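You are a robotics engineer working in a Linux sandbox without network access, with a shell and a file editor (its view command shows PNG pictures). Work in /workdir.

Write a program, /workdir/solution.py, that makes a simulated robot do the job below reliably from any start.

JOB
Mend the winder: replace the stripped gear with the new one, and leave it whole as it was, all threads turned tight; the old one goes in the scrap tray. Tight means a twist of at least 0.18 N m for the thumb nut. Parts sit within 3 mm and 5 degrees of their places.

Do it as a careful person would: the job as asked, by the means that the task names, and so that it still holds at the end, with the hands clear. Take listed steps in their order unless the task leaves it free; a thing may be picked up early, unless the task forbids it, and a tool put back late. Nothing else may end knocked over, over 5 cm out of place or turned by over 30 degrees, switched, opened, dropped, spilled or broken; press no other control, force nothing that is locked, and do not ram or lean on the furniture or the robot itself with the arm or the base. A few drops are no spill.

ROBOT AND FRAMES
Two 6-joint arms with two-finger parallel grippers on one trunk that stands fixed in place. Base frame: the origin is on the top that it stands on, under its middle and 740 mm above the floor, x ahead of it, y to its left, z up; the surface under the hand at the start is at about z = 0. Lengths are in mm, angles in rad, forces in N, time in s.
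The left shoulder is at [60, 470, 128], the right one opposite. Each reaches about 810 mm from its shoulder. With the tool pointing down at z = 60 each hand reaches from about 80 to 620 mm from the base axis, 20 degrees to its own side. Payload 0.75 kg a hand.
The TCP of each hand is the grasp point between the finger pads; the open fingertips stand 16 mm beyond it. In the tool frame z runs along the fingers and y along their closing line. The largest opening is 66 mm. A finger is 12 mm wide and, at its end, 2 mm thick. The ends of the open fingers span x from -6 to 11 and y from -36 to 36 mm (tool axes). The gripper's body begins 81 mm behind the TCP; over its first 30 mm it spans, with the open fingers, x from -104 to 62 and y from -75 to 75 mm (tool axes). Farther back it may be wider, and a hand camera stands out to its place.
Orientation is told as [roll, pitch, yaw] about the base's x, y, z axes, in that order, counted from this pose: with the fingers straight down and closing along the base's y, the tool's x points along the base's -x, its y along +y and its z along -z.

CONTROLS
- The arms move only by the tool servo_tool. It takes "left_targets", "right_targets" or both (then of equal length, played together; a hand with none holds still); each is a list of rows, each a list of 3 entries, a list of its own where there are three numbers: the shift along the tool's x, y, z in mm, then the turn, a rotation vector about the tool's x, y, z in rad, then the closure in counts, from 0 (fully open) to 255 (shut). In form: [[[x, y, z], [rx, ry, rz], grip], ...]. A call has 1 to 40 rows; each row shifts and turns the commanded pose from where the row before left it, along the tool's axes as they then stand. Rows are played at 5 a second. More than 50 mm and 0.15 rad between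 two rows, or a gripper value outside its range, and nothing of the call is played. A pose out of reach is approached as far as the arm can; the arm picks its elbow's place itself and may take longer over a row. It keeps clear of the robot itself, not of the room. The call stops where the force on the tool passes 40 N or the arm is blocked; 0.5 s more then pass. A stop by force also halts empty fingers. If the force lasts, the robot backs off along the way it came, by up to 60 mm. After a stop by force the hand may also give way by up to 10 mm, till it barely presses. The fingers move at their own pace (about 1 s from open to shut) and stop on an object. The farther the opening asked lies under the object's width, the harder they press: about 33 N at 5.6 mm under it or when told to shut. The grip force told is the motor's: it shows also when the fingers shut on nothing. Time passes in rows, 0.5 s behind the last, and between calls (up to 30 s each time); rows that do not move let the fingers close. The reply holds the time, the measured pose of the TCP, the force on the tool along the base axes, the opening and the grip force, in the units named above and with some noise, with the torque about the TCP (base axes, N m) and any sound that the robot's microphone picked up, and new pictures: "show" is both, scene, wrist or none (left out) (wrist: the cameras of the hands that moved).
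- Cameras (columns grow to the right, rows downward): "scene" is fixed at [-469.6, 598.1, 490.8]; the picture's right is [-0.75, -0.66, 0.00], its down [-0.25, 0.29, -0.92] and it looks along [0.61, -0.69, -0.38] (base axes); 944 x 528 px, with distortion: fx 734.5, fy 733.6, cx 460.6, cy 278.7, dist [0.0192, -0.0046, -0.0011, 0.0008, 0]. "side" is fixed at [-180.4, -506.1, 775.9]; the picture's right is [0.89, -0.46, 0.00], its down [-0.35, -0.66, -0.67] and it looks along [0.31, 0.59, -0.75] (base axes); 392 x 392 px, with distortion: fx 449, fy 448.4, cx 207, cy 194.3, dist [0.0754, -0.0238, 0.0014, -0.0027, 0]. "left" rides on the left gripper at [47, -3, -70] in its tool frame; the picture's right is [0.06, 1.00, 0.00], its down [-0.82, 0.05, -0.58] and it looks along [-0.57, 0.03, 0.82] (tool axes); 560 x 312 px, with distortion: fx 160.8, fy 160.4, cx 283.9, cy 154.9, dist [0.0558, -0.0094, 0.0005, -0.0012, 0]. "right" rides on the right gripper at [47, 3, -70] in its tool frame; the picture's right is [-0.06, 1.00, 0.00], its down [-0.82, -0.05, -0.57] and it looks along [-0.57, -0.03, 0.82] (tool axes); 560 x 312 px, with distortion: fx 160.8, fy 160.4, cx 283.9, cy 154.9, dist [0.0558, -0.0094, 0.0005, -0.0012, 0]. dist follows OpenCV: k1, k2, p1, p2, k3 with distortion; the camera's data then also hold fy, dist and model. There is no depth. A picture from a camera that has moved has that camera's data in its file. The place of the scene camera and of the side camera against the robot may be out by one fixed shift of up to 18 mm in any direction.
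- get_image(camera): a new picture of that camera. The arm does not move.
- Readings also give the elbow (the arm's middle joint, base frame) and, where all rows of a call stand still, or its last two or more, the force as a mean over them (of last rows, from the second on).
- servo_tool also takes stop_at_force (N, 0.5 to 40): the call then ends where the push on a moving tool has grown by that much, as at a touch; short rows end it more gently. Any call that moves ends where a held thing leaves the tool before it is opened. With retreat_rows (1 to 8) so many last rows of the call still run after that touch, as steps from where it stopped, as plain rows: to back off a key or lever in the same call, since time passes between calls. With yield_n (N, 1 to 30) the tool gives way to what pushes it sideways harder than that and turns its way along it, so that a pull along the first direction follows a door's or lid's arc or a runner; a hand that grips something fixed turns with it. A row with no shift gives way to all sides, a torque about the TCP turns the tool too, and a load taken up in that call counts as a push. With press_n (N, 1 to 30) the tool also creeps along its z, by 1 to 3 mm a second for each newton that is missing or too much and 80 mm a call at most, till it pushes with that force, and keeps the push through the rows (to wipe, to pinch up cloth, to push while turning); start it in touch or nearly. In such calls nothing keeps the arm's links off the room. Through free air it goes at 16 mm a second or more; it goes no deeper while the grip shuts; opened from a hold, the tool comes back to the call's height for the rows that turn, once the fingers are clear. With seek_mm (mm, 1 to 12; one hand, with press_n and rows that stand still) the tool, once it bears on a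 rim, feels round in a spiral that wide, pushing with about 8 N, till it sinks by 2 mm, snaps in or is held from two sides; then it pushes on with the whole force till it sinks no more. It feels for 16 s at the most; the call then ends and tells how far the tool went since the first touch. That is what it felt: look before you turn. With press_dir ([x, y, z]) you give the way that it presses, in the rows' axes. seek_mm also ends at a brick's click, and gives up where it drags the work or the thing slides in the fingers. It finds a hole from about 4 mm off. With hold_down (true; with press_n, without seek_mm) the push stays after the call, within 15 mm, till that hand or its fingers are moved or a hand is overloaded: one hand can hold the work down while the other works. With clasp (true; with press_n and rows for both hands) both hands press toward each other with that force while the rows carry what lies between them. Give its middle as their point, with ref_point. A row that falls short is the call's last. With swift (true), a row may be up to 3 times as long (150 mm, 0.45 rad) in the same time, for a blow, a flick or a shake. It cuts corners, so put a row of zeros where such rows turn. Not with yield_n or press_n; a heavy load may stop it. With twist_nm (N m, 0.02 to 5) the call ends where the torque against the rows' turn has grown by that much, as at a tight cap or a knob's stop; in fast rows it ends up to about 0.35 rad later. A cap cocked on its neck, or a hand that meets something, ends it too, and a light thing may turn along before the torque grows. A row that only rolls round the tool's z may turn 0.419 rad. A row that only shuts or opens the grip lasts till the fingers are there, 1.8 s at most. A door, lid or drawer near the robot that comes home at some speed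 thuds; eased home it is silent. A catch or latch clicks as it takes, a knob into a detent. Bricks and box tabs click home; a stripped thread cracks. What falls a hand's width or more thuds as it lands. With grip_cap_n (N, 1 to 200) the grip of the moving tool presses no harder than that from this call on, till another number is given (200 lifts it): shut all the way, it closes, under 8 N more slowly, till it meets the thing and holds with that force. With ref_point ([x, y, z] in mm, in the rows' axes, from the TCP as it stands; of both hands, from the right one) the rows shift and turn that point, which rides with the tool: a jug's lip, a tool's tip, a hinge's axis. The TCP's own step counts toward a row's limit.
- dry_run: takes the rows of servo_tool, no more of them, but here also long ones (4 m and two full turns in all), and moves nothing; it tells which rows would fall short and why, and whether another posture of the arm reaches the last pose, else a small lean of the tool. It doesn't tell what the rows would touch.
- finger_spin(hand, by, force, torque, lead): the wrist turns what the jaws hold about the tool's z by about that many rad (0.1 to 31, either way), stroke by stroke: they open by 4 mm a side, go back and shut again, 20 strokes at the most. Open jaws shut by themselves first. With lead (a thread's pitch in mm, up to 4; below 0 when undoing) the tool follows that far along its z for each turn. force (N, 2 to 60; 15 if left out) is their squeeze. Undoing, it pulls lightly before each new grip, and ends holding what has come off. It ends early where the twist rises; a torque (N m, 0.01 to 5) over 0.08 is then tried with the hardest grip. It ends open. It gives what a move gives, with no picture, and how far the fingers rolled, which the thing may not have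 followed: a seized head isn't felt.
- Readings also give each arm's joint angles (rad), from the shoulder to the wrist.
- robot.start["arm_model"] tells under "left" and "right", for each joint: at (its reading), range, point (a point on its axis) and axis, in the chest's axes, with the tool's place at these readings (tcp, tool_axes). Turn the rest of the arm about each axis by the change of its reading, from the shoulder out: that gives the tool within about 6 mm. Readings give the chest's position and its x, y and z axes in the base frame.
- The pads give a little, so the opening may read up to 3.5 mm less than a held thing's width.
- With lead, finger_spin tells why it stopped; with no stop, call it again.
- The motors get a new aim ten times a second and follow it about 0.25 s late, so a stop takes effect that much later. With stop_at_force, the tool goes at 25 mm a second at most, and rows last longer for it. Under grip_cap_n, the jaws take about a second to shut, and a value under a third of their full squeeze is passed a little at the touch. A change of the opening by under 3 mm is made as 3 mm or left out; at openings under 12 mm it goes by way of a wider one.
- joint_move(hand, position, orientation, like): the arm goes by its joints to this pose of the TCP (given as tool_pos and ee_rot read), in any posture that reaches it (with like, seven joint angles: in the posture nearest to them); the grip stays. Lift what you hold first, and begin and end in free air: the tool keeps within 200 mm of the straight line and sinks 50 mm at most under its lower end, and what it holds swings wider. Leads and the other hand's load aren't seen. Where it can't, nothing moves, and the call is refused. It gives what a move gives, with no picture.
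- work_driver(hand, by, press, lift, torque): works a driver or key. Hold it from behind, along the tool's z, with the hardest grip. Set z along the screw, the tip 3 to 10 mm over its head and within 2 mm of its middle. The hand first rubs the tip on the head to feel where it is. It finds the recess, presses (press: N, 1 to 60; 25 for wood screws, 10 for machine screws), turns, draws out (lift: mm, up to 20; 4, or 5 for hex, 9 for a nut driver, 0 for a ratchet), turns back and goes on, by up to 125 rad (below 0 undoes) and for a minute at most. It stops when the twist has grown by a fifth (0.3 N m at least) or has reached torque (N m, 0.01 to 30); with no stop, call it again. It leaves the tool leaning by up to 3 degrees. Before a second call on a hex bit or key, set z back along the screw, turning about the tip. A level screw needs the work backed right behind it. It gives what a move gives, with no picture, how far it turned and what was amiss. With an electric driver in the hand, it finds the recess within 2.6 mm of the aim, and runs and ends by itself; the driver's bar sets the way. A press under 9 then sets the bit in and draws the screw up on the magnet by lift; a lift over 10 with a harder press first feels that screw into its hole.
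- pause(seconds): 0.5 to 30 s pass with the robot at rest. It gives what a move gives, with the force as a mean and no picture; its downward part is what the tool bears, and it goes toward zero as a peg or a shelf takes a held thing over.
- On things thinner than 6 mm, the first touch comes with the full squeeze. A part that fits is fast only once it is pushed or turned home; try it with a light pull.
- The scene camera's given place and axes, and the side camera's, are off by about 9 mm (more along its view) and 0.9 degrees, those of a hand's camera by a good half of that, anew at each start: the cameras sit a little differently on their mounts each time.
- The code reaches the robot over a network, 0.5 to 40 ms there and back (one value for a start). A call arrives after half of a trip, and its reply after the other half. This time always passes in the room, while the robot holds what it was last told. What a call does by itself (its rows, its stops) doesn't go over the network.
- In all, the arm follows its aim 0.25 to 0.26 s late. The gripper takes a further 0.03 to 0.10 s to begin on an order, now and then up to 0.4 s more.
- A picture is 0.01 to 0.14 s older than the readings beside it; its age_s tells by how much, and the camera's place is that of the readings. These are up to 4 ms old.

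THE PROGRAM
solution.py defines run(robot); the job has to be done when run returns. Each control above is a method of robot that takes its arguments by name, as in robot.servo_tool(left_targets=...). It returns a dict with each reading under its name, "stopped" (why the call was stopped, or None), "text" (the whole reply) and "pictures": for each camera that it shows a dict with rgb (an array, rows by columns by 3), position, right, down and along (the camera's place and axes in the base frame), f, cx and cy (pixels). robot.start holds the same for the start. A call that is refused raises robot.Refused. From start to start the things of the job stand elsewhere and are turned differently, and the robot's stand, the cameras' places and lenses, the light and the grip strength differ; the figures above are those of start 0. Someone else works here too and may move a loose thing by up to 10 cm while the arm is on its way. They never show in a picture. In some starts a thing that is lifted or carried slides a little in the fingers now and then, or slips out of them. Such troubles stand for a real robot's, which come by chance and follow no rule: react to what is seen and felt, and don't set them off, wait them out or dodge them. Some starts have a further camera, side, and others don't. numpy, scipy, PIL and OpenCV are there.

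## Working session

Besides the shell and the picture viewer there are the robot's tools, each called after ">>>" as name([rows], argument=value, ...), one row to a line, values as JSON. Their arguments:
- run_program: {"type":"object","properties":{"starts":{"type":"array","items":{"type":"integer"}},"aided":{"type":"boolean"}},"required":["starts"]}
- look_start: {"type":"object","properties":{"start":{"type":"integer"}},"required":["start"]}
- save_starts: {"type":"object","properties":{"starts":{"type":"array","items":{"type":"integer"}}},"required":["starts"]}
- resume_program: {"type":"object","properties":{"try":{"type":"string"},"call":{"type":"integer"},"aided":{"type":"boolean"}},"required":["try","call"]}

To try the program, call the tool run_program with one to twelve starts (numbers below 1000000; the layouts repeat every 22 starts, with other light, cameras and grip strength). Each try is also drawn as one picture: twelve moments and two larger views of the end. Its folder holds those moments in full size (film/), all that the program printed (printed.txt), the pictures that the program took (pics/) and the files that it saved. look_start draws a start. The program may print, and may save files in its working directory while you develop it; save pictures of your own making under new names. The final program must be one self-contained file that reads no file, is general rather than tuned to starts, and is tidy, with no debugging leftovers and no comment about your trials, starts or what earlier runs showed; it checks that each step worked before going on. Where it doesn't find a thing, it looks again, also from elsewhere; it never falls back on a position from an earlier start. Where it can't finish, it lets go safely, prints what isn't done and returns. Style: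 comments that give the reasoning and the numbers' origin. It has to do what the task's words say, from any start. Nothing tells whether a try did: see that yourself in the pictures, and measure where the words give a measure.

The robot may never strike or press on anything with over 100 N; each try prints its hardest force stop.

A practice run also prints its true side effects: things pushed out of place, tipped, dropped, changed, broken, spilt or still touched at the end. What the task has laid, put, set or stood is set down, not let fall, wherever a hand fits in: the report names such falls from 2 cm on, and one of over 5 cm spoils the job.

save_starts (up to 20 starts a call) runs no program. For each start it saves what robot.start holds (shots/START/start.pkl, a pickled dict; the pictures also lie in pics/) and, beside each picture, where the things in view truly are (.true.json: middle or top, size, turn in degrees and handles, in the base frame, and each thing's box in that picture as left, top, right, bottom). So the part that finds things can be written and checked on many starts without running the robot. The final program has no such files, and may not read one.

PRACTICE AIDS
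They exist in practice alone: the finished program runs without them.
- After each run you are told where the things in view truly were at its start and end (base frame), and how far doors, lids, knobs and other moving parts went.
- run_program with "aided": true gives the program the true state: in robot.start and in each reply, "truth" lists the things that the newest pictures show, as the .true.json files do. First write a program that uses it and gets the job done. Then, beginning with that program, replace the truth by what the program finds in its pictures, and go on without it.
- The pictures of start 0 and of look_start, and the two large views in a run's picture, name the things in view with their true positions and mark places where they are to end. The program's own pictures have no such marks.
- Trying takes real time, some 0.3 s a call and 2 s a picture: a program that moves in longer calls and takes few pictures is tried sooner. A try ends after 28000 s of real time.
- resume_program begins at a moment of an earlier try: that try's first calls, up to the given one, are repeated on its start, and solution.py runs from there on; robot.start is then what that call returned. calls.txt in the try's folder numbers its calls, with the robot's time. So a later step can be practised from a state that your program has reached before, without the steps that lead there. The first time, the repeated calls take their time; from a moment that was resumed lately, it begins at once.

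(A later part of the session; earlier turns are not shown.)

```bash
cd /workdir; cat src/f_look.py src/g_scene.py src/h_plan.py
```

```text
# ---------------------------------------------------------------- finding things


def find_mount(shot, nominal, width):
    """The camera's true place on the hand, from the outline of the fingers."""
    back = inverse(nominal)
    points, tangents = finger_edges(width)
    points, tangents = apply(back, points), tangents @ back[:3, :3].T
    shot.camera = np.eye(4)
    fits = [align(shot, lambda m: (apply(m, points), tangents, np.ones(len(points))),
                  shift, np.eye(4), spread([4, 4, 7], [0.006] * 3), (4, 3, 2, 1.5))
            for shift in likely_shifts(shot, points, tangents, (15, 15, 30), (1, 1, 2))]
    return nominal @ inverse(best_of(fits).pose)


def colour_layers(image, table):
    """How much each pixel has of each colour, from 0 to 1.

    Colours are told by their log ratio to the grey table nearby, which takes out
    the light and the camera's cast. `table` marks pixels that may well show it.
    """
    logs = np.log(cv2.GaussianBlur(image, (0, 0), 0.6) + 8)
    grey = np.median(logs[table], axis=0)
    for tolerance in (0.3, 0.12, 0.08):
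        off = logs - grey
        plain = table & (np.abs(off.mean(2)) < tolerance) & (np.ptp(off, axis=2) < 0.08)
        weight = plain.astype(np.float32)[..., None] + 1e-4
        sums = cv2.blur(cv2.blur(np.dstack([np.where(plain[..., None], logs, grey) * weight, weight]), (71, 71)), (71, 71))
        grey = sums[..., :3] / sums[..., 3:]
    r, g, b = np.moveaxis(logs - grey, 2, 0)
    light, vivid = (r + g + b) / 3, ramp(np.abs(r - g) + np.abs(g - b), 0.25, 0.4)
    red = ramp(r - g, 0.5, 0.7)
    warm = ramp(r - b, 0.25, 0.45) * (1 - red)
    brassy = ramp(g - b - 2.5 * (r - g), -0.04, 0.04)  # g - b is 3.7 times r - g for brass, 1.6 times for wood
    cream = ramp(r - b, 0.05, 0.11) * ramp(light, -0.35, -0.2)
    return {"red": red, "yellow": warm * brassy, "wood": warm * (1 - brassy),
            "teal": ramp(g - r, 0.12, 0.3) * ramp(b - r, 0.1, 0.25),
            "black": ramp(-light, 0.45, 0.7) * (1 - vivid),
            "white": np.maximum(ramp(light, 0.05, 0.13), cream) * (1 - vivid)}


class View:
    """A shot prepared for finding things by the colour and shape of their patch.

    `covers` are bodies whose pixels tell nothing; `others` are the remaining known ones.
    """

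    def __init__(self, shot, covers, others):
        self.shot, self.covers, self.others = shot, covers, others
        self.rays = shot.rays()
        self.ground = shot.on_plane(self.rays, 0)
        self.open = (np.linalg.norm(self.ground - shot.camera[:3, 3], axis=2) < 900) & ~self.behind(covers)
        table = self.open & ~self.behind(others)
        self.layers = colour_layers(shot.image, table if table.sum() > 500 else np.ones_like(table))

    def behind(self, bodies):
        """The pixels that show these bodies, with a margin for their doubtful place."""
        coarse = self.ground[1::3, 1::3]
        mask = hidden(self.shot.camera, coarse.reshape(-1, 3), bodies, 3).reshape(coarse.shape[:2])
        return cv2.resize(mask.astype(np.float32), tuple(map(int, self.shot.size))) > 0

    def share_seen(self, thing, where):
        return self.shot.shows(apply(where, thing.cloud), self.covers).mean()

    def overlap(self, thing, direction, distance, usable):
        """A function of the thing's pose: intersection over union of its patches with the picture's."""
        window = usable & (self.rays @ direction > np.cos(np.arctan(1.5 * thing.radius / distance)))
        stride = int(np.sqrt(window.sum() / 1500)) + 1
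        window[np.arange(len(window)) % stride > 0] = False
        window[:, np.arange(window.shape[1]) % stride > 0] = False
        ends = self.shot.camera[:3, 3] + 2000 * self.rays[window]
        solids = [solid for solid in thing.solids if solid.colour]
        shown = {solid.colour: self.layers[solid.colour][window] for solid in solids}

        def score(where):
            back = inverse(where)
            eye, local = apply(back, self.shot.camera[:3, 3]), apply(back, ends)
            top = np.full(len(ends), -1)
            for k in np.argsort([solid.top for solid in solids]):
                top[solids[k].blocks(eye, local, 0)] = k
            colours = np.array([solid.colour for solid in solids] + [""])[top]
            both = sum(layer[colours == colour].sum() for colour, layer in shown.items())
            return both / ((top >= 0).sum() + shown[thing.colour][top < 0].sum() + 1e-6)
        return score

    def patches(self, thing, usable):
        """The direction and rough distance of each patch of the thing's colour and about its size."""
        mask = (self.layers[thing.colour] * usable > 0.5).astype(np.uint8)
        mask = cv2.morphologyEx(mask, cv2.MORPH_CLOSE, np.ones((3, 3), np.uint8))
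        count, labels, stats, _ = cv2.connectedComponentsWithStats(mask)
        for label in 1 + np.argsort(-stats[1:count, cv2.CC_STAT_AREA])[:8]:
            direction = unit(self.rays[labels == label].mean(0))
            distance = np.linalg.norm(self.shot.on_plane(direction, 0) - self.shot.camera[:3, 3])
            if stats[label, cv2.CC_STAT_AREA] > 0.15 * (self.shot.focal[0] * thing.radius / distance) ** 2:
                yield direction, distance

    def find(self, thing, starts_for):
        """Poses at which the thing may lie, the best first, each with its overlap."""
        colours = {solid.colour for solid in thing.solids if solid.colour}
        similar = [([s for s in solids if s.colour in colours], where) for solids, where in self.others]
        usable, found = self.open & ~self.behind(similar), []
        for direction, distance in self.patches(thing, usable):
            score = self.overlap(thing, direction, distance, usable)
            starts = starts_for(thing, partial(self.shot.on_plane, direction))
            rated = sorted(((score(place @ rest), place, rest) for place, rest in starts), key=lambda item: -item[0])
            found += [climb(score, place, rest, thing.radius) for value, place, rest in rated[:4] if value > 0.25]
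        found = [(value, where) for value, where in found if self.share_seen(thing, where) > 0.4]
        return sorted(found, key=lambda pair: -pair[0])


def climb(score, place, rest, radius):
    """Shift and turn a place on the floor while the score of place @ rest grows."""
    best = score(place @ rest)
    for step in radius * np.array([0.2, 0.1, 0.05, 0.025]):
        moves = [upright(s * step * x, s * step * y, 0, s * step * turn / radius)
                 for x, y, turn in np.eye(3) for s in (-1, 1)]
        for _ in range(8):
            values = [score(place @ move @ rest) for move in moves]
            if max(values) <= best + 1e-4:
                break
            best, place = max(values), place @ moves[np.argmax(values)]
    return best, place @ rest


# ---------------------------------------------------------------- what is known, and what is seen

# How far a thing may be from where it is looked for: shifts and turns along and about x, y and z.
RESTING = np.diag([4, 4, 1.5, 0.02, 0.02, 0.09])
ON_SHAFT = np.diag([0.5, 0.5, 3.5, 0.07, 0.07, 0.09])  # a push fit that has not snapped can lean by 6 degrees
SLIDING = np.diag([3, 0.4, 3, 0.01, 0.12, 0.085])  # between the pads, about their middle
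PADS = pose((2, 0, 11))


class Scene:
    """The things on the table, in the world frame."""

    def __init__(self):
        self.frame, self.tray, self.leaflet = make_frame(), make_tray(), make_leaflet()
        self.cone, self.crank, self.nut, self.cover = make_cone(), make_crank(), make_nut(), make_cover()
        self.old_gear, self.new_gear = make_gear("stripped gear", "yellow"), make_gear("new gear", "white")
        self.outer = [self.cover, self.nut, self.crank, self.cone]
        self.things = [self.frame, self.tray, self.leaflet, self.old_gear, self.new_gear] + self.outer
        self.whole = Thing("winder", [solid.moved(part.home[:3, 3]) for part in self.outer
                                      for solid in part.solids if solid.colour] + self.frame.solids[:1])
        self.base = np.eye(4)
        self.blocked = []  # poses that the hand could not get down to

    def place_winder(self):
        self.frame.pose, self.old_gear.pose = np.eye(4), self.old_gear.home
        self.frame.landmark = True
        for part in self.outer:
            part.pose, part.landmark = part.home, True

    def known(self, *without):
        return [thing for thing in self.things if thing.pose is not None and thing not in without]

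    def distance(self, arm, where):
        return apart(self.base @ pose(arm.chain.shoulder), where)

    def obstacles(self, *without):
        return robot_bodies(self.base) + [(thing.bulk, thing.pose) for thing in self.known(*without)]

    def blockers(self, arm, *without):
        """What may hide something from this arm's camera."""
        bodies = [(finger_solids(arm.width), arm.hand())]
        if arm.held and arm.held not in without:
            bodies.append((arm.held.bulk, arm.load()))
        return bodies + [(thing.solids, thing.pose) for thing in self.known(*without)]

    def floor_at(self, point, thing):
        """The height of what lies under a point."""
        tops = [solid.top + other.pose[2, 3] for other in self.known(thing, self.leaflet) for solid in other.bulk
                if solid.distance(np.r_[apply(inverse(other.pose), point)[:2], solid.top]) < 0.1]
        return max(tops, default=0.0)

    def starts(self, thing, point_at):
        """Poses to try for a patch, each as a place on a level floor and a way to lie there.

        point_at(z) is where the line of sight to the patch has the height z. What
        has been handled may also lie on another thing, or be on its shaft.
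        """
        def turns(rest):
            return np.arange(0, 2 * np.pi, np.pi / 12) if thing.period > Teeth.PITCH or 0.1 < tilt_of(rest) < 3 else [0]

        handled, found = isinstance(thing, Part) and thing.last_seen is not None, []
        floors = {self.floor_at(point_at(z), thing) for z in range(0, 70, 5)} if handled else {0}
        for floor, rest in itertools.product(floors, thing.rests):
            middle = apply(rest, thing.middle)
            point = point_at(floor + middle[2])
            if not handled or self.floor_at(point, thing) == floor:
                found += [(upright(*point[:2], floor, yaw), pose((*-middle[:2], 0)) @ rest) for yaw in turns(rest)]
        for z in np.arange(thing.home[2, 3], thing.entry + 2, 4) if handled else ():
            if apart(pose(point_at(z + thing.middle[2])), thing.home) < np.hypot(*thing.middle[:2]) + thing.radius / 2:
                found += [(upright(*thing.home[:2, 3], z, yaw), np.eye(4)) for yaw in turns(thing.home)]
        return found

    def find(self, arm, shot, thing):
        """Poses at which the thing's patch of colour fits the shot, the best first."""
        covers = self.blockers(arm, *self.known()) + robot_bodies(self.base)
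        if self.leaflet in self.known(thing):
            covers.append((self.leaflet.bulk, self.leaflet.pose))
        others = [] if thing is self.whole else self.known(thing, self.leaflet)
        view = View(shot, covers, [(other.solids, other.pose) for other in others])
        return [where for overlap, where in view.find(thing, self.starts) if overlap > 0.5][:5]

    def fix(self, arm, shot, rough=False):
        """Correct the arm's idea of itself by the winder's outline. Tells whether that showed."""
        camera, before, slope = arm.predict()
        shot.camera = start = camera
        landmarks = [thing for thing in self.known() if thing.landmark]
        if rough:
            found = self.find(arm, shot, self.whole)
            if not found:
                return False
            start = found[0] @ camera
        blockers = self.blockers(arm, *landmarks)

        # The camera is held still and the winder moved instead: `where` is the camera, moved along.
        def edges_at(where):
            shift = where @ inverse(camera)
            return outline(shot, [(thing.solids, shift @ thing.pose) for thing in landmarks], blockers)

        wide = (8, 5) if rough or np.trace(before[:3, :3]) > 9 else ()
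        fit = align(shot, edges_at, start, camera, before, wide + (4, 2.5, 1.5, 1.5))
        if fit.count > 100 and fit.match < SURE_MATCH:  # the arm may be farther off than it thinks
            more = 0.1 * arm.FIRST_DOUBT
            wider = before + slope @ more @ slope.T
            points, tangents, _ = edges_at(start)
            again = best_of(align(shot, edges_at, shift @ start, camera, wider, (5, 4, 2.5, 1.5, 1.5))
                            for shift in likely_shifts(shot, points[::3], tangents[::3], (30, 30, 12), (2, 2, 4)))
            if again.match > max(fit.match + 0.1, GOOD_MATCH):
                fit, before, arm.doubt = again, wider, arm.doubt + more
        if fit.match > GOOD_MATCH:
            arm.correct(untwist(inverse(fit.pose) @ camera), before, fit.covariance, slope)
            shot.camera, shot.fixed = arm.hand() @ arm.mount, True
        return shot.fixed

    def fit(self, arm, shot, thing, where):
        """Align a thing's outline near a pose."""
        if isinstance(thing, Part) and thing.on_shaft(where):
            where, freedom = upright(*thing.home[:2, 3], where[2, 3], yaw_of(where)), ON_SHAFT
        else:
            freedom = carried(RESTING, pose(axes=where[:3, :3]))
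        fit = align_thing(shot, thing, where, freedom, self.blockers(arm, thing))
        sunk = -apply(fit.pose, thing.cloud)[:, 2].min()  # one camera tells the distance least well
        fit.pose = raised(fit.pose, max(0, sunk - 1.2))
        return fit

    def locate(self, arm, shot, thing):
        """Measure a thing where it is thought to be, or else anywhere in the shot. Tells whether it shows."""
        fits = [] if thing.pose is None else [self.fit(arm, shot, thing, thing.pose)]
        if not any(fit.match > SURE_MATCH for fit in fits):
            fits += [self.fit(arm, shot, thing, where) for where in self.find(arm, shot, thing)]
        best = best_of(fits)
        if best is None or best.match < GOOD_MATCH:
            return False
        thing.pose = thing.last_seen = best.pose if thing.pose is None else thing.turned_like(best.pose, thing.pose)
        return True

    def check_grasp(self, arm, shot):
        """Measure how the held part sits in the fingers; it may have slid."""
        fit = align_thing(shot, arm.held, arm.load(), carried(SLIDING, inverse(PADS) @ arm.grasp),
                          [(finger_solids(arm.width), arm.hand())])
        if fit.match > GOOD_MATCH:
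            arm.grasp = inverse(arm.hand()) @ arm.held.turned_like(fit.pose, arm.load())
# ---------------------------------------------------------------- planning

HOVER = 55  # the hand looks at a part from this far before it grips it
ROOMY = 17  # the merit of a pose that leaves the fingers about 7 mm


def room(scene, hands, opening, *without):
    """The least clearance of the fingers and of the hand's body at these poses."""
    bodies, gaps = scene.obstacles(*without), []
    for cloud in (finger_cloud(opening), HAND_CLOUD):
        points = np.vstack([apply(hand, cloud) for hand in hands])
        gaps.append(clearance(points, bodies).min() if points[:, 2].min() > -1.5 else 0.0)
    return gaps


def merit(scene, arm, hand, opening, *without):
    """How good a pose is to come down to: roomy, and with the wrist well inside its range."""
    if not (arm.reaches(hand) and arm.reaches(backed(hand, HOVER), elbow=0.5)):
        return -np.inf
    fingers, body = room(scene, [backed(hand, d) for d in (0, 15, 35, HOVER)], opening, *without)
    if min(fingers, body) < 1.5:
        return -np.inf
    facing = abs(wrap(yaw_of(inverse(scene.base) @ hand)))
    value = 2 * min(fingers, body / 2, 8) + 0.3 * min(fingers, 12) + 0.1 * min(body, 25) - 0.5 * facing
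    value -= 10 * sum(apart(hand, other) < 25 and alike(hand, other, 80, 0.2) for other in scene.blocked)
    return value - 5 * max(0, abs(arm.joints_for(hand)[5]) - 2.4)


def spans(arm, part, where):
    """Whether the arm is long enough to grip the part at this pose and lift it."""
    return any(arm.reaches(where @ grip) and arm.reaches(backed(where @ grip, HOVER), elbow=0.5)
               for grip in part.grips())


def turns_of(part, target):
    """The poses that do as well as the target: a round part may be turned, and a gear by whole teeth."""
    count = 20 if part.period <= Teeth.PITCH else 1
    return [target @ upright(0, 0, 0, k * Teeth.PITCH) for k in range(count)]


def choose_grip(scene, arm, part, target):
    """The best pose in which to grip a part that is to go to `target` (None: anywhere), and its merit."""
    grips = part.grips()
    merits = np.array([merit(scene, arm, part.pose @ grip, part.opening, part) for grip in grips])
    if target is not None and merits.max() > -np.inf:
        there = np.array([merit(scene, arm, target @ grip, part.opening, part) for grip in grips])
        merits += np.maximum(there, there.max() - part.loyalty)
    return grips[merits.argmax()], merits.max()


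def choose_turn(scene, arm, target):
    """The turn of the held part at its target that suits the hand best."""
    part = arm.held
    targets = turns_of(part, target)
    merits = np.array([merit(scene, arm, turn @ inverse(arm.grasp), part.opening) for turn in targets])
    if merits.max() == -np.inf:
        raise Mishap(f"there is no room to put the {part.name} there")
    merits[1:] -= part.loyalty
    return targets[merits.argmax()]


def choose_spot(scene, arms, part, grasp, near, reserved):
    """A bare place near `near` at which all these arms can set the part down and take it up.

    Only the table from the robot to a little beyond the winder is used: the
    robot's own feet stand on it, and the survey has seen the rest.
    """
    far = apply(inverse(scene.base), (0, 0, 0))[0] + (60 if scene.leaflet.pose is None else 120)
    grid = np.stack(np.meshgrid(np.arange(0, far, 10), np.arange(-450, 451, 10), [0]), -1).reshape(-1, 3)
    grid = apply(scene.base, grid)
    stretch = np.max([np.linalg.norm(grid - apply(scene.base, arm.chain.shoulder * [1, 1, 0]), axis=1) for arm in arms], 0)
    rest, bodies, choices = part.rests[0], scene.obstacles(part) + reserved, []
    cloud = apply(rest, part.cloud)
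    cloud = cloud[np.unique((cloud[:, :2] / 12).round(), axis=0, return_index=True)[1]] * [1, 1, 0] + [0, 0, 8]
    for yaw in (0, np.pi / 2, -np.pi / 2, np.pi) if part.period > Teeth.PITCH else (0,):
        points = grid[:, None] + apply(upright(0, 0, 0, yaw), cloud)
        gap = clearance(points, bodies).min(1)
        on_table = apply(inverse(scene.base), points)[..., 0].min(1) > -45
        cost = np.linalg.norm(grid - near * [1, 1, 0], axis=1) + 8 * np.maximum(0, 38 - gap) + 25 * abs(yaw)
        cost += 0.5 * np.maximum(0, stretch - 420)  # a stretched arm is less exact
        choices += [(cost[k], upright(*grid[k], yaw) @ rest)
                    for k in np.flatnonzero((gap > 8) & on_table & (stretch < 555))]
    choices.sort(key=lambda choice: choice[0])
    for wanted in (ROOMY, -np.inf):
        for _, spot in choices:
            hands = [turn @ inverse(grasp) for turn in turns_of(part, spot)[::2]]
            if all(any(merit(scene, arm, hand, part.opening, part) > wanted for hand in hands) for arm in arms):
                return spot
    raise Failure(f"there is no free place for the {part.name}")


def choose_route(scene, arm, goal):
    """Poses that lead to the goal clear of everything, as low as may be: what slips should not fall far."""
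    here, bodies = arm.hand(), scene.obstacles()
    cloud = [finger_cloud(max(arm.width, 66 * (1 - arm.grip / 255))), HAND_CLOUD]
    cloud = np.vstack(cloud + ([apply(arm.grasp, arm.held.cloud)] if arm.held else []))

    def gap(poses):
        points = np.vstack([apply(m, cloud) for m in poses])
        return min(clearance(points, bodies).min(), points[:, 2].min())

    def lifted(m, z):
        return raised(m, max(0, z - m[2, 3]))

    corners = [pose((a[0, 3], b[1, 3], 0), m[:3, :3]) for a, b in ((here, goal), (goal, here)) for m in (here, goal)]
    for wanted, z in itertools.product((13, 4), np.arange(min(here[2, 3], goal[2, 3]), 345, 12)):
        for via in [[]] + [[lifted(corner, z)] for corner in corners]:
            level = [lifted(here, z)] + via + [lifted(goal, z)]  # nothing overhangs, so up and down is free
            if gap(level) > wanted and all(arm.reaches(m, elbow=0.4) for m in level[int(z <= here[2, 3]):]) \
                    and all(gap(arm.line(a, b, 12)) > wanted for a, b in zip(level, level[1:])):
                stops = [here] + level + [goal]
                return [b for a, b in zip(stops, stops[1:]) if not alike(a, b, 1e-3, 1e-5)] or [goal]
    raise Mishap("no clear way leads there")


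def choose_viewpoint(scene, arm, points, height, yaws):
    """A pose at this height, at one of these yaws, from which the camera sees most of the points."""
    middle, shoulder = points.mean(0), apply(scene.base, arm.chain.shoulder)
    inwards = unit((shoulder - middle) * [1, 1, 0])
    choices = []
    for yaw in yaws:
        for back in range(0, 400, 20):
            hand = hand_at(*(middle + back * inwards)[:2], height, yaw + yaw_of(scene.base)) @ pose((height / 12, 0, 0))
            if arm.reaches(hand) and min(room(scene, [hand], 66)) > 20:
                arm.lens.camera = hand @ arm.mount
                choices.append((arm.lens.shows(points, [(finger_solids(66), hand)]).mean() - 0.05 * abs(yaw), hand))
                break
    return max(choices, key=lambda choice: choice[0])[1] if choices else None
```

```bash
cd /workdir; cat src/i_job.py
```

```text
# ---------------------------------------------------------------- looking and handling

HIGH = 320  # a hand at this height clears even the leaflet, which stands 265 mm tall


class Hands:
    """Finding, taking and placing parts. One arm works while the other waits over its own side."""

    def __init__(self, robot):
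        self.robot, self.scene = robot, Scene()
        self.arms = [Arm(robot, side) for side in ("left", "right")]
        self.ready = []  # the arms that have found themselves by the winder

    def look(self):
        shot = self.arm.picture()
        self.scene.fix(self.arm, shot)
        if self.arm.held:
            self.scene.check_grasp(self.arm, shot)
        return shot

    def travel(self, goal, show=True):
        self.arm.move(*choose_route(self.scene, self.arm, goal), show=show)
        if not alike(self.arm.hand(), goal, 15, 0.15):
            self.scene.blocked.append(goal)
            raise Mishap("the hand does not get to its place")

    def rest(self):
        shoulder = self.arm.chain.shoulder
        self.travel(self.scene.base @ hand_at(shoulder[0] + 240, shoulder[1], HIGH), show=False)

    def use(self, arm):
        if arm is not self.arm:
            self.rest()
            self.arm = arm

    def sight(self, thing):
        """Measure a thing that should be before the camera now."""
        shot = self.look()
        thing.landmark &= shot.fixed
        if not (thing.landmark or self.scene.locate(self.arm, shot, thing)):
            thing.pose = None
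            raise Mishap(f"the {thing.name} is not where it was")

    # ------------------------------------------------------------ finding

    def find_winder(self):
        """Look over the table from above, and move the world frame from the robot's base to the winder."""
        scene = self.scene
        for self.arm in self.arms[::-1]:
            self.arm.sync()
            if self.arm is not self.arms[0]:
                self.rest()
        for x, y in ((160, 100), (200, 350), (160, -100), (200, -350)):
            self.use(self.arms[y < 0])
            self.travel(hand_at(x, y, HIGH))
            shot = self.arm.picture()
            shot.camera = self.arm.hand() @ self.arm.mount
            found = scene.find(self.arm, shot, scene.whole)
            if found:
                scene.base = inverse(found[0])
                for arm in self.arms:
                    arm.base = scene.base
                scene.place_winder()
                self.take_bearings(shot)
                return
        raise Failure("the winder is nowhere to be seen")

    def take_bearings(self, shot):
        """Fix the arm by the whole winder, and note the other things that the shot shows."""
        scene, arm = self.scene, self.arm
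        if scene.fix(arm, shot, rough=arm not in self.ready) and arm not in self.ready:
            self.ready.append(arm)
        for thing in (scene.leaflet, scene.tray, scene.new_gear):
            if thing.pose is None and arm in self.ready:
                scene.locate(arm, shot, thing)

    def calibrate(self, arm):
        """Look at the winder in three postures, so that the errors of the joints can be told apart."""
        self.use(arm)
        facing = None
        for height, turn in ((250, 0), (200, 0.8), (200, -0.8)):
            yaws = np.arange(-1.5, 1.6, 0.3) if facing is None else [facing + turn]
            goal = choose_viewpoint(self.scene, arm, self.scene.whole.cloud, height, yaws)
            if goal is not None:
                facing = yaw_of(inverse(self.scene.base) @ goal) - turn
                self.travel(goal)
                self.take_bearings(arm.picture())

    def search(self, thing):
        """Look where the thing was last seen, then all over the table. Tells whether it was found."""
        scene = self.scene
        places = [(apply(scene.base, (x, y, 0)), HIGH - 40, (0.0,))
                  for y in (0, 250, -250, 480, -480) for x in (100, 330)]
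        if thing.last_seen is not None:
            places.insert(0, (thing.last_seen[:3, 3] * [1, 1, 0], 180, (0.0, 1.2, -1.2, 2.4)))
        for place, height, yaws in places:
            arm = min(self.ready, key=lambda arm: scene.distance(arm, pose(place)) - 100 * (arm is self.arm))
            for yaw in yaws:
                goal = choose_viewpoint(scene, arm, place + 100 * ring(12)[0], height, [yaw])
                if goal is not None:
                    self.use(arm)
                    self.travel(goal)
                    if scene.locate(arm, self.look(), thing):
                        return True
        return False

    def need(self, thing):
        if thing.pose is None and not self.search(thing):
            raise Failure(f"the {thing.name} is nowhere to be seen")

    # ------------------------------------------------------------ taking

    def able(self, part, target):
        """An arm that can grip the part and bring it to the target, or None. The less it is stretched, the better."""
        def stretch(arm):
            places = [where for where in (part.pose, target) if where is not None]
            return max(self.scene.distance(arm, where) for where in places) + 70 * (arm is not self.arms[0])

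        return next((arm for arm in sorted(self.ready, key=stretch)
                     if choose_grip(self.scene, arm, part, target)[1] > -np.inf), None)

    def approach(self, part, target=None):
        """Bring the open fingers round a part. It may be moved meanwhile, so look on the way."""
        arm = self.able(part, target)
        if arm is None:
            part.pose = None  # it has to be looked at again
            raise Mishap(f"no hand can get at the {part.name}")
        self.use(arm)
        arm.open(part.opening)
        for _ in range(4):
            grip, value = choose_grip(self.scene, arm, part, target)
            if value == -np.inf:
                raise Mishap(f"there is no way to grip the {part.name}")
            expected = part.pose
            self.travel(backed(part.pose @ grip, HOVER))
            self.sight(part)
            if alike(expected, part.pose, 10, 0.15):
                break
        for distance, step, within in ((18, 15, (1.5, 2, 0.02)), (0, 10, (0.8, 1, 0.015))):
            expected = part.pose
            arm.move(backed(part.pose @ grip, distance), step=step, show=True)
            self.sight(part)
            if not alike(expected, part.pose, 4, 0.12):
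                raise Mishap(f"the {part.name} has moved")
            if arm.settle(backed(part.pose @ grip, distance), within, tries=4) > 4:
                self.scene.blocked.append(part.pose @ grip)
                raise Mishap(f"the hand does not get down to the {part.name}")

    def shut_on(self, part):
        """Close the fingers. Gives the part's pose in the hand; the pads put it midway between them."""
        arm = self.arm
        arm.move_fingers(0)
        if not part.width - 5 < arm.width < part.width + 2.5:
            raise Mishap(f"the fingers did not shut on the {part.name}")
        grasp = inverse(arm.hand()) @ part.pose
        return pose((0, -apply(grasp, (0, 0, part.tips + 4))[1], 0)) @ grasp

    def lift(self, part, grasp):
        """Draw the gripped part straight up until it is clear of what it sat on."""
        clear = part.free if part.on_shaft(part.pose) else part.pose[2, 3]
        self.arm.held, self.arm.grasp = part, grasp
        part.pose, part.landmark, part.snapped = None, False, False
        self.draw_up(clear)

    def draw_up(self, clear):
        """Raise the held part until its foot is above the height `clear`."""
        arm, part = self.arm, self.arm.held
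        way = upright(*part.home[:3, 3], yaw_of(arm.load())) if part.on_shaft(arm.load()) else arm.load()
        arm.move(self.holding_at(way, clear + 16), step=8, learn=False, show=True, may_stop=True)
        if arm.load()[2, 3] < clear + 9:  # a push fit takes its gear along as far as the cover
            if arm.reply["stopped"]:
                arm.sync()
            for force in range(8, 60, 3):
                arm.bear_down(-force)
                if arm.strained() or arm.load()[2, 3] > clear + 9:
                    break
            arm.relax()
        self.look()
        if arm.load()[2, 3] < clear + 7:
            raise Mishap(f"the {part.name} does not come off")

    def fetch(self, part, target=None):
        """Get the part into a hand that reaches the target, by way of the other hand if need be."""
        if self.arm.held is part:
            return
        self.need(part)
        if target is not None and self.able(part, target) is None:
            self.hand_over(part)
        self.approach(part, target)
        self.pick_up(part)

    def pick_up(self, part):
        self.lift(part, self.shut_on(part))

    # ------------------------------------------------------------ placing

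    def holding_at(self, target, height):
        """The hand's pose that holds the part over the target with its foot at this height."""
        return raised(target, height - target[2, 3]) @ inverse(self.arm.grasp)

    def let_go(self):
        arm, part = self.arm, self.arm.held
        arm.relax()
        part.pose = part.last_seen = arm.load()
        arm.held = None
        arm.move_fingers(part.opening)
        arm.move(backed(arm.hand(), HOVER), step=15, show=True)
        self.sight(part)

    def set_down(self, spot):
        """Lower the held part until the floor takes it, then let go."""
        arm, floor = self.arm, spot[2, 3]
        self.travel(self.holding_at(spot, floor + 18))
        self.look()
        arm.move(self.holding_at(spot, floor + 5), step=6)
        arm.touch(20)
        if arm.load()[2, 3] > floor + 8:
            self.scene.blocked.append(arm.hand())
            raise Mishap(f"the {arm.held.name} does not get down to its place")
        self.let_go()

    def lay_aside(self, arms=None):
        """Set the held part on the table near its place. The cover is large, so room is kept for it."""
        scene, arm, reserved = self.scene, self.arm, []
        cover, part = scene.cover, arm.held
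        if cover.landmark:
            grasp = inverse(choose_grip(scene, self.arms[0], cover, None)[0])
            reserved.append((cover.bulk, choose_spot(scene, self.arms[:1], cover, grasp, cover.home[:3, 3], [])))
        spot = choose_spot(scene, arms or [arm], part, arm.grasp, part.home[:3, 3], reserved)
        self.set_down(choose_turn(scene, arm, spot))

    def hand_over(self, part):
        """Move a part to where both arms reach it."""
        self.fetch(part)
        self.lay_aside(self.ready)

    def slip_on(self, target, seat):
        """Bring the held part down over its shaft until its foot is at the height `seat`."""
        arm, part = self.arm, self.arm.held
        self.travel(self.holding_at(target, part.free + 18))
        self.look()
        arm.move(self.holding_at(target, part.entry + 4), step=8, show=True)
        self.look()
        entered = arm.joints_for(self.holding_at(target, part.entry - 1), arm.q)
        arm.settle(arm.hand(arm.swung(entered, 5)), (0.6, 2, 0.015), tip=arm.grasp[:3, 3])
        arm.dip(arm.load()[2, 3] - part.entry + 3)
        for seeks in range(4):
            if seeks:  # it bears on the shaft's end or on a step
                arm.seek()
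            arm.touch(arm.load()[2, 3] - seat + 8)
            if arm.load()[2, 3] < seat + 3.5:
                return
        raise Mishap(f"the {part.name} does not go on")

    def recover(self):
        """Get the working hand into free air, with what it still holds."""
        arm, part = self.arm, self.arm.held
        if part and not arm.holds():
            part.last_seen, arm.held = arm.load(), None
        arm.sync()
        if arm.held:
            height = arm.load()[2, 3]
            self.draw_up(max(height - 6, part.free) if apart(arm.load(), part.home) < 20 else height - 6)
        else:
            if arm.grip == 255:
                arm.move_fingers(arm.width + 14)
            arm.move(raised(arm.hand(), np.clip(180 - arm.hand()[2, 3], 1, HOVER)), step=10, learn=False, show=True)
            self.look()
```

```bash
cd /workdir; cat src/j_steps.py; cat tools/dev.py
```

```text
# ---------------------------------------------------------------- the job

TIGHT = 0.27  # N m beyond what free turning takes: 0.18 is asked for, the rest covers the noise
THREAD_END = 66  # the nut's foot leaves the thread here, six turns above its seat


class Job(Hands):
    """The steps of the repair. Each can be begun again from whatever a mishap has left."""

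    def survey(self):
        scene = self.scene
        if scene.frame.pose is None:
            self.find_winder()
        if scene.leaflet.pose is None and self.ready:
            self.search(scene.leaflet)  # only to keep clear of it; the job can go on without
        for arm in self.arms:
            self.calibrate(arm)
            if arm is self.ready[0]:
                scene.base = arm.ends(arm.state)[0]
        self.need(scene.tray)
        self.need(scene.new_gear)

    def bring_new_gear_near(self):
        """If no arm reaches both the new gear and the stud, pass it on while the table is still empty."""
        gear = self.scene.new_gear
        if self.arm.held is not gear:
            self.need(gear)
            if any(spans(arm, gear, gear.pose) and spans(arm, gear, raised(gear.home, 20)) for arm in self.ready):
                return
        self.hand_over(gear)

    def take_off(self, part):
        if self.arm.held is not part:
            self.need(part)
            if not part.on_shaft(part.pose) and part.pose[2, 3] < 6:
                return  # it has come to lie on the table by itself
        self.fetch(part)
        self.lay_aside()

    def pick_up(self, part):
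        if part is self.scene.nut and part.on_shaft(part.pose):
            self.unscrew()
        else:
            super().pick_up(part)

    def scrap_old_gear(self):
        scene = self.scene
        gear, tray = scene.old_gear, scene.tray

        def spot():
            return choose_turn(scene, self.arm, raised(tray.pose, TRAY_FLOOR))

        self.need(tray)
        self.fetch(gear, raised(tray.pose, TRAY_FLOOR))
        for _ in range(3):  # the tray may be moved meanwhile
            expected = tray.pose
            self.travel(raised(spot(), 70) @ inverse(self.arm.grasp))
            self.sight(tray)
            if apart(expected, tray.pose) < 10:
                break
        self.set_down(spot())
        self.sight(tray)
        if apart(gear.pose, tray.pose) > 25 or gear.pose[2, 3] > tray.pose[2, 3] + TRAY_FLOOR + 6:
            raise Mishap("the stripped gear does not lie in the tray")

    def put_on(self, part):
        """Slip a part over its shaft, turn it as it belongs, and measure that it sits."""
        self.fetch(part, part.home)
        arm = self.arm
        arm.sounds.clear()
        self.slip_on(choose_turn(self.scene, arm, part.home), part.home[2, 3])
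        part.snapped = "snap" in arm.sounds
        if part is self.scene.crank:  # let go, it would lean towards its knob and turn
            self.snap(part)
        for _ in range(2 * bool(part.period)):
            self.look()
            askew = wrap(yaw_of(arm.load()), part.period)
            if abs(askew) < 0.02:
                break
            arm.roll(-askew)
        self.let_go()
        self.check_seat(part)

    def sits(self, part):
        """Of the 5 degrees that are allowed, 2 are left for the error of the measurement."""
        return part.pose is not None and part.on_shaft(part.pose) \
            and (part.snapped or part.pose[2, 3] < part.home[2, 3] + part.proud) \
            and not (part.period and abs(wrap(yaw_of(part.pose), part.period)) > np.radians(3))

    def check_seat(self, part):
        if not self.sits(part):
            raise Mishap(f"the {part.name} does not sit right")
        if part.snapped or part is self.scene.cover:
            part.pose, part.landmark = part.home @ upright(0, 0, 0, yaw_of(part.pose)), True

    def snap(self, part):
        """Push harder and harder until a snap is heard. Give up if the pads slide."""
        arm, start = self.arm, self.arm.hand()[2, 3]
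        for force in np.arange(8, 60, 2.5):
            if part.snapped or arm.strained() or arm.hand()[2, 3] < start - 7:
                break
            arm.bear_down(force)
            part.snapped = "snap" in arm.sounds

    def push_from_above(self, part):
        """Snap a part home with the shut fingertips, which cannot slide as the pads do."""
        arm, tips = self.arm, (4, 0, 16)
        arm.open(0)
        arm.sounds.clear()
        top = raised(part.home, part.pose[2, 3] - part.home[2, 3] + part.hub_top)[:3, 3]
        goal = hand_at(*top, yaw_of(arm.hand())) @ pose(-np.array(tips))
        arm.move(raised(goal, 25))
        for tries in range(3):
            arm.move(raised(goal, 10), step=8, show=True)
            self.look()
            arm.move(raised(goal, 3), step=3)
            arm.touch(12)
            miss = (apply(arm.hand(), tips) - top) * [1, 1, 0]
            if np.linalg.norm(miss) < 1.3:  # a push off its middle would cock it
                break
            goal = pose(-miss) @ goal
        part.snapped = "snap" in arm.sounds
        self.snap(part)
        arm.relax()
        arm.move(raised(goal, 15), step=5, learn=False)
        arm.open(part.opening)
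        arm.move(raised(goal, 40), step=10, show=True)
        self.sight(part)

    def push_on(self, part):
        """Fit the crank or the cone, which are push fits."""
        if not self.sits(part):
            self.put_on(part)
        if not part.snapped:
            self.push_from_above(part)
        if not part.snapped:
            raise Mishap(f"the {part.name} has not snapped home")
        self.check_seat(part)

    # ------------------------------------------------------------ the thumb nut

    def grip_for_stroke(self, way):
        """Roll the open hand back and grip the nut for a stroke (way 1 undoes). Gives the grasp."""
        arm, nut = self.arm, self.scene.nut
        arm.roll(arm.roll_left(-way), step=0.4, show=True)
        self.sight(nut)
        if not nut.on_shaft(nut.pose):
            raise Mishap("the thumb nut is not on its stud")
        arm.settle(hand_at(0, 0, nut.pose[2, 3] + nut.tips + 16, yaw_of(arm.hand())), (0.8, 1.2, 0.02), tries=4)
        return self.shut_on(nut)

    def comes_along(self):
        """Pull lightly, with about 10 N. Tells whether the gripped nut follows."""
        arm, before = self.arm, self.arm.hand()
        arm.move(raised(before, 8), step=4, learn=False)
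        if arm.hand()[2, 3] > before[2, 3] + 4.5:
            return True
        arm.relax()
        return False

    def unscrew(self):
        arm, nut = self.arm, self.scene.nut
        nut.landmark = False
        for _ in range(16):
            grasp, stroke = self.grip_for_stroke(1), arm.roll_left(1)
            arm.roll(stroke)
            nut.pose = raised(nut.pose, THREAD_PITCH * stroke / (2 * np.pi))
            if nut.pose[2, 3] > THREAD_END - 1.5 and self.comes_along():
                return self.lift(nut, grasp)
            arm.move_fingers(nut.opening)
        raise Mishap("the thumb nut does not come off")

    def start_thread(self):
        """Set the nut on the stud and give it one long stroke, after which it must hold."""
        nut = self.scene.nut
        self.fetch(nut, nut.home)
        arm = self.arm
        hand = hand_at(0, 0, THREAD_END + nut.tips + 16, yaw_of(self.scene.base))
        yaw = yaw_of(hand) + arm.roll_left(1, arm.joints_for(hand)) + yaw_of(arm.load()) - yaw_of(arm.hand())
        self.slip_on(upright(0, 0, THREAD_END, yaw), THREAD_END)
        stroke = arm.roll_left(-1)
        arm.roll(stroke, twist_nm=0.25)
        if self.comes_along():
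            raise Mishap("the thumb nut has not caught the thread")
        nut.pose = nut.last_seen = upright(0, 0, THREAD_END + THREAD_PITCH * stroke / (2 * np.pi))
        arm.held = None
        arm.move_fingers(nut.opening)

    def screw_on(self):
        nut = self.scene.nut
        if self.arm.held is not nut:
            self.need(nut)
        if nut.pose is not None and nut.on_shaft(nut.pose) and nut.pose[2, 3] < THREAD_END - 1:
            self.approach(nut)
        else:
            self.start_thread()
        arm = self.arm
        for _ in range(16):
            self.grip_for_stroke(-1)
            arm.roll(-0.15)
            running = arm.torque[2]
            # A stop by torque comes a quarter of a second late, so the last turns are slow.
            step = 0.08 if nut.pose[2, 3] < nut.home[2, 3] + 1.8 else 0.3
            seated = not arm.roll(arm.roll_left(-1) + 0.4, step, twist_nm=0.15, may_stop=True)
            tight = seated and self.tighten(running)
            arm.move_fingers(nut.opening)
            if seated:
                arm.sync()
            if tight:
                arm.move(backed(arm.hand(), HOVER), step=15, show=True)
                self.sight(nut)
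                return self.check_seat(nut)
        raise Mishap("the thumb nut does not get tight")

    def tighten(self, running):
        """Turn on in small steps, each 0.1 to 0.2 N m against the soft wrist, until the twist is there."""
        for _ in range(15):
            self.arm.roll(-0.015)
            if self.arm.torque[2] - running > TIGHT:
                return True
        return False

    # ------------------------------------------------------------ the whole

    def steps(self):
        scene = self.scene
        steps = [("finding the winder and the parts", self.survey),
                 ("bringing the new gear within reach", self.bring_new_gear_near)]
        steps += [(f"taking the {part.name} off", partial(self.take_off, part)) for part in scene.outer[::-1]]
        return steps + [("putting the stripped gear in the tray", self.scrap_old_gear),
                        ("fitting the new gear", partial(self.put_on, scene.new_gear)),
                        ("fitting the cover", partial(self.put_on, scene.cover)),
                        ("screwing the thumb nut tight", self.screw_on),
                        ("fitting the crank", partial(self.push_on, scene.crank)),
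                        ("fitting the yarn cone", partial(self.push_on, scene.cone)),
                        ("taking the hands away", self.rest)]

    def attempt(self, name, step):
        for tries in range(7):
            try:
                if tries:
                    self.recover()
                return step()
            except (Mishap, self.robot.Refused) as mishap:
                print(f"While {name}: {mishap}.")
        raise Failure("it went wrong too often")

    def give_up(self):
        """Set down what is held and take the hand away, as far as that can still be done."""
        def put_away():
            self.recover()
            if self.arm.held:
                self.lay_aside()

        for action in (put_away, lambda: self.arm.held and self.set_free(), self.rest):
            try:
                action()
            except (Mishap, Failure, self.robot.Refused) as mishap:
                print(f"While giving up: {mishap}.")

    def set_free(self):
        """Let go of a part that cannot be brought to a free place, once something carries it."""
        self.arm.touch(self.arm.load()[2, 3])
        self.let_go()


def run(robot):
    job = Job(robot)
    steps = job.steps()
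    for index, (name, step) in enumerate(steps):
        try:
            job.attempt(name, step)
        except Failure as failure:
            job.give_up()
            print(f"Stopped, as {failure}. Not done: {'; '.join(name for name, _ in steps[index:])}.")
            return
    print("The winder is mended.")


# ======== development harness ========
import pickle, time, sys, io, traceback, gzip
np.set_printoptions(precision=2, suppress=True, linewidth=200)
LOG=[]; RESUME=None; QUIET=[False]; GUARD=False; TRACE=[]; STOP_AFTER=None; JOB=[]
def pack(o):
    o=dict(o)
    if o.get('pictures'): o['pictures']={c:dict(p,rgb=cv2.imencode('.png',p['rgb'])[1]) for c,p in o['pictures'].items()}
    return o
def unpack(o):
    o=dict(o)
    if o.get('pictures'): o['pictures']={c:dict(p,rgb=cv2.imdecode(p['rgb'],1) if p['rgb'].ndim<3 else p['rgb']) for c,p in o['pictures'].items()}
    return o
class Spy:
    def __init__(s,robot):
        s._r=robot; s._old=pickle.load(open('/workdir/runs/%s/log.pkl'%RESUME[0],'rb'))[:RESUME[1]+1] if RESUME else []
        s.start=unpack(s._old[0]['out']) if s._old else robot.start; s.Refused=robot.Refused; s.truth={}; s._see(s.start); LOG.append(dict(name='start',out=pack(s.start),args={})); QUIET[0]=bool(s._old)
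    def _see(s,o):
        for t in o.get('truth',[]): s.truth[t['name']]=dict(t,call=len(LOG))
    def __getattr__(s,n):
        def f(*a,**k):
            i=len(LOG)
            if i<len(s._old):
                e=s._old[i]; o=unpack(e['out']); assert e['name']==n,('replay',i,n,e['name'])
                for h in('left_targets','right_targets'):
                    if h in k:
                        d=np.abs(np.sum([r[0] for r in k[h]],0)-np.sum([r[0] for r in e['args'][h]],0)).max()
                        if d>.3: TRACE.append('replay differs %d %.1f'%(i,d))
            else:
                QUIET[0]=False
                try: o=getattr(s._r,n)(*a,**k)
                except s.Refused as e: say('REFUSED',n,e); raise
            s._see(o); LOG.append(dict(name=n,args=k,out=pack(o)))
            for l in o['text'].split('\n'):
                if l and not l.startswith(('t:','left','right','chest','taken','stops so far')): say('  >',l[:300])
            return o
        return f
def say(*a):
    b=io.StringIO(); print(f'[{len(LOG)-1}]',*a,file=b,end=''); TRACE.append(b.getvalue())
def note(**k): LOG[-1].setdefault('notes',[]).append(k)
def brief(m): return 'None' if m is None else '%s yaw %.1f tilt %.1f'%(m[:3,3].round(1),np.degrees(yaw_of(m)),np.degrees(tilt_of(m)))
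NAMES={'cover':'gear cover'}
def truth_of(thing):
    j=JOB[0]; T=j.robot.truth; t=T.get(NAMES.get(thing.name,thing.name))
    if not t or t['call']!=len(LOG)-1 or 'centre' not in t: return ''
    if len(JOB)<2: JOB.append(np.r_[[x for x in LOG[0]['out']['truth'] if x['name']=='thumb nut'][0]['centre'][:2],0])
    return '| TRUE %s yaw %.0f tilt %.0f z %s'%(np.array(t['centre'])-JOB[1],wrap(t['yaw']+90,360),t['tilt'],t['foot_top_z'])
def wrapm(cls,name,after=None,before=None):
    f=getattr(cls,name) if cls else globals()[name]
    def g(*a,**k):
        if before: before(*a,**k)
        t0=time.process_time(); r=f(*a,**k); CPU[name]=CPU.get(name,0)+time.process_time()-t0
        if after: after(r,*a,**k)
        return r
    if cls: setattr(cls,name,g)
    else: globals()[name]=g
CPU={}; FIT=[None]; H0=[None]
def _al(r,*a,**k): FIT[0]=r
wrapm(None,'align',_al); wrapm(None,'align_thing',_al)
def _fb(s,arm,*a,**k): H0[0]=arm.hand(); FIT[0]=None
def _fa(r,s,arm,shot,**k):
    h=arm.hand(); f=FIT[0]
    say('fix',arm.side[0],r,'%.2f/%d'%(f.match,f.count) if f else '-','hand',h[:3,3].round(1),'yaw %.2f'%yaw_of(h),'moved',(h[:3,3]-H0[0][:3,3]).round(1),'%.1fdeg'%np.degrees(np.linalg.norm(untwist(inverse(h)@H0[0])[3:])))
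    note(camera=shot.camera,hand=h,mount=arm.mount,width=arm.width,side=arm.side,poses={t.name:t.pose for t in s.known()},marks=[t.name for t in s.known() if t.landmark],held=arm.held and arm.held.name,grasp=arm.grasp,base=s.base)
wrapm(Scene,'fix',_fa,_fb)
FITS=[]
wrapm(Scene,'fit',lambda r,*a:FITS.append(r))
def _loc(r,s,arm,shot,t):
    f=max(FITS,key=lambda f:f.match,default=None)
    say('  track',t.name,r,' '.join('%.2f/%d'%(x.match,x.count) for x in FITS),brief(t.pose if r else f and f.pose),truth_of(t))
    if f: note(track=t.name,pose=f.pose,ok=r)
wrapm(Scene,'locate',_loc,lambda *a:FITS.clear())
wrapm(View,'find',lambda r,s,t,f:say('  find',t.name,[('%.2f'%v,w[:3,3].round().tolist(),round(np.degrees(tilt_of(w)))) for v,w in r[:4]]))
wrapm(Scene,'check_grasp',lambda r,s,arm,shot:(say('  grasp',arm.held.name,'%.2f'%FIT[0].match,'in hand',arm.grasp[:3,3].round(1),'lean',np.degrees(arm.grasp[:2,2]).round(1),'w',arm.width,'load',brief(arm.load()),truth_of(arm.held)),note(track=arm.held.name,pose=arm.load(),ok=True)))
def st(arm): return 'hand %s yaw %.2f w %.1f F %s Tz %.2f'%(arm.hand()[:3,3].round(1),yaw_of(arm.hand()),arm.width,arm.force,arm.torque[2])+(' load %s'%arm.load()[:3,3].round(1) if arm.held else '')
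wrapm(Arm,'settle',lambda r,s,g,*a,**k:say('settle %.1f'%r,st(s)))
wrapm(Arm,'move',lambda r,s,*g,**k:say('move',len(g),'miss',(s.hand()[:3,3]-g[-1][:3,3]).round(1),st(s)))
wrapm(Arm,'roll',lambda r,s,a,*b,**k:say('roll %.2f'%a,r,st(s)))
wrapm(Arm,'bear_down',lambda r,s,a:say('bear',a,st(s))); wrapm(Arm,'touch',lambda r,s,a:say('touch %.1f'%a,st(s)))
wrapm(Arm,'move_fingers',lambda r,s,a,**k:say('fingers',a,'gf',s.reply[s.side+'_grasp_force'],st(s)))
for n in('choose_grip','choose_route','choose_viewpoint','choose_turn'): wrapm(None,n)
wrapm(None,'choose_spot',lambda r,s,arms,p,*a:say('spot',p.name,brief(r)))
wrapm(Arm,'dip',lambda r,s,a:say('dip %.1f'%a,st(s)))
wrapm(Arm,'seek',lambda r,s:say('seek',st(s)))
wrapm(Arm,'sync',lambda r,s:say('sync',st(s)))
wrapm(Arm,'relax',lambda r,s:say('relax',st(s)))
wrapm(None,'find_mount',lambda r,s,nom,w:say('mount',r[:3,3]))
class Enough(BaseException): pass
def _step(s,name,step):
    say('=====',name,'t=%.0f'%s.arm.reply['t'])
    if STOP_AFTER and name.startswith(STOP_AFTER): raise Enough
wrapm(Job,'attempt',None,_step)
wrapm(Job,'__init__',None,lambda s,r:JOB.append(s))
_print=print
def print(*a,**k):
    if 'file' not in k: say('PRINT',*a); a=('[%d]'%(len(LOG)-1),)+a
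    _print(*a,**k)
_run=run
def run(robot):
    try: (globals().get('main') or _run)(Spy(robot))
    except Enough: pass
    except Exception: print(traceback.format_exc()[-1500:])
    finally:
        say('cpu',{k:round(v,1) for k,v in CPU.items()}); say('band',[a.band.round(3).tolist() for a in JOB[0].arms] if JOB else '')
        pickle.dump(LOG,open('log.pkl','wb')); open('trace.txt','w').write('\n'.join(TRACE)+'\n')
```

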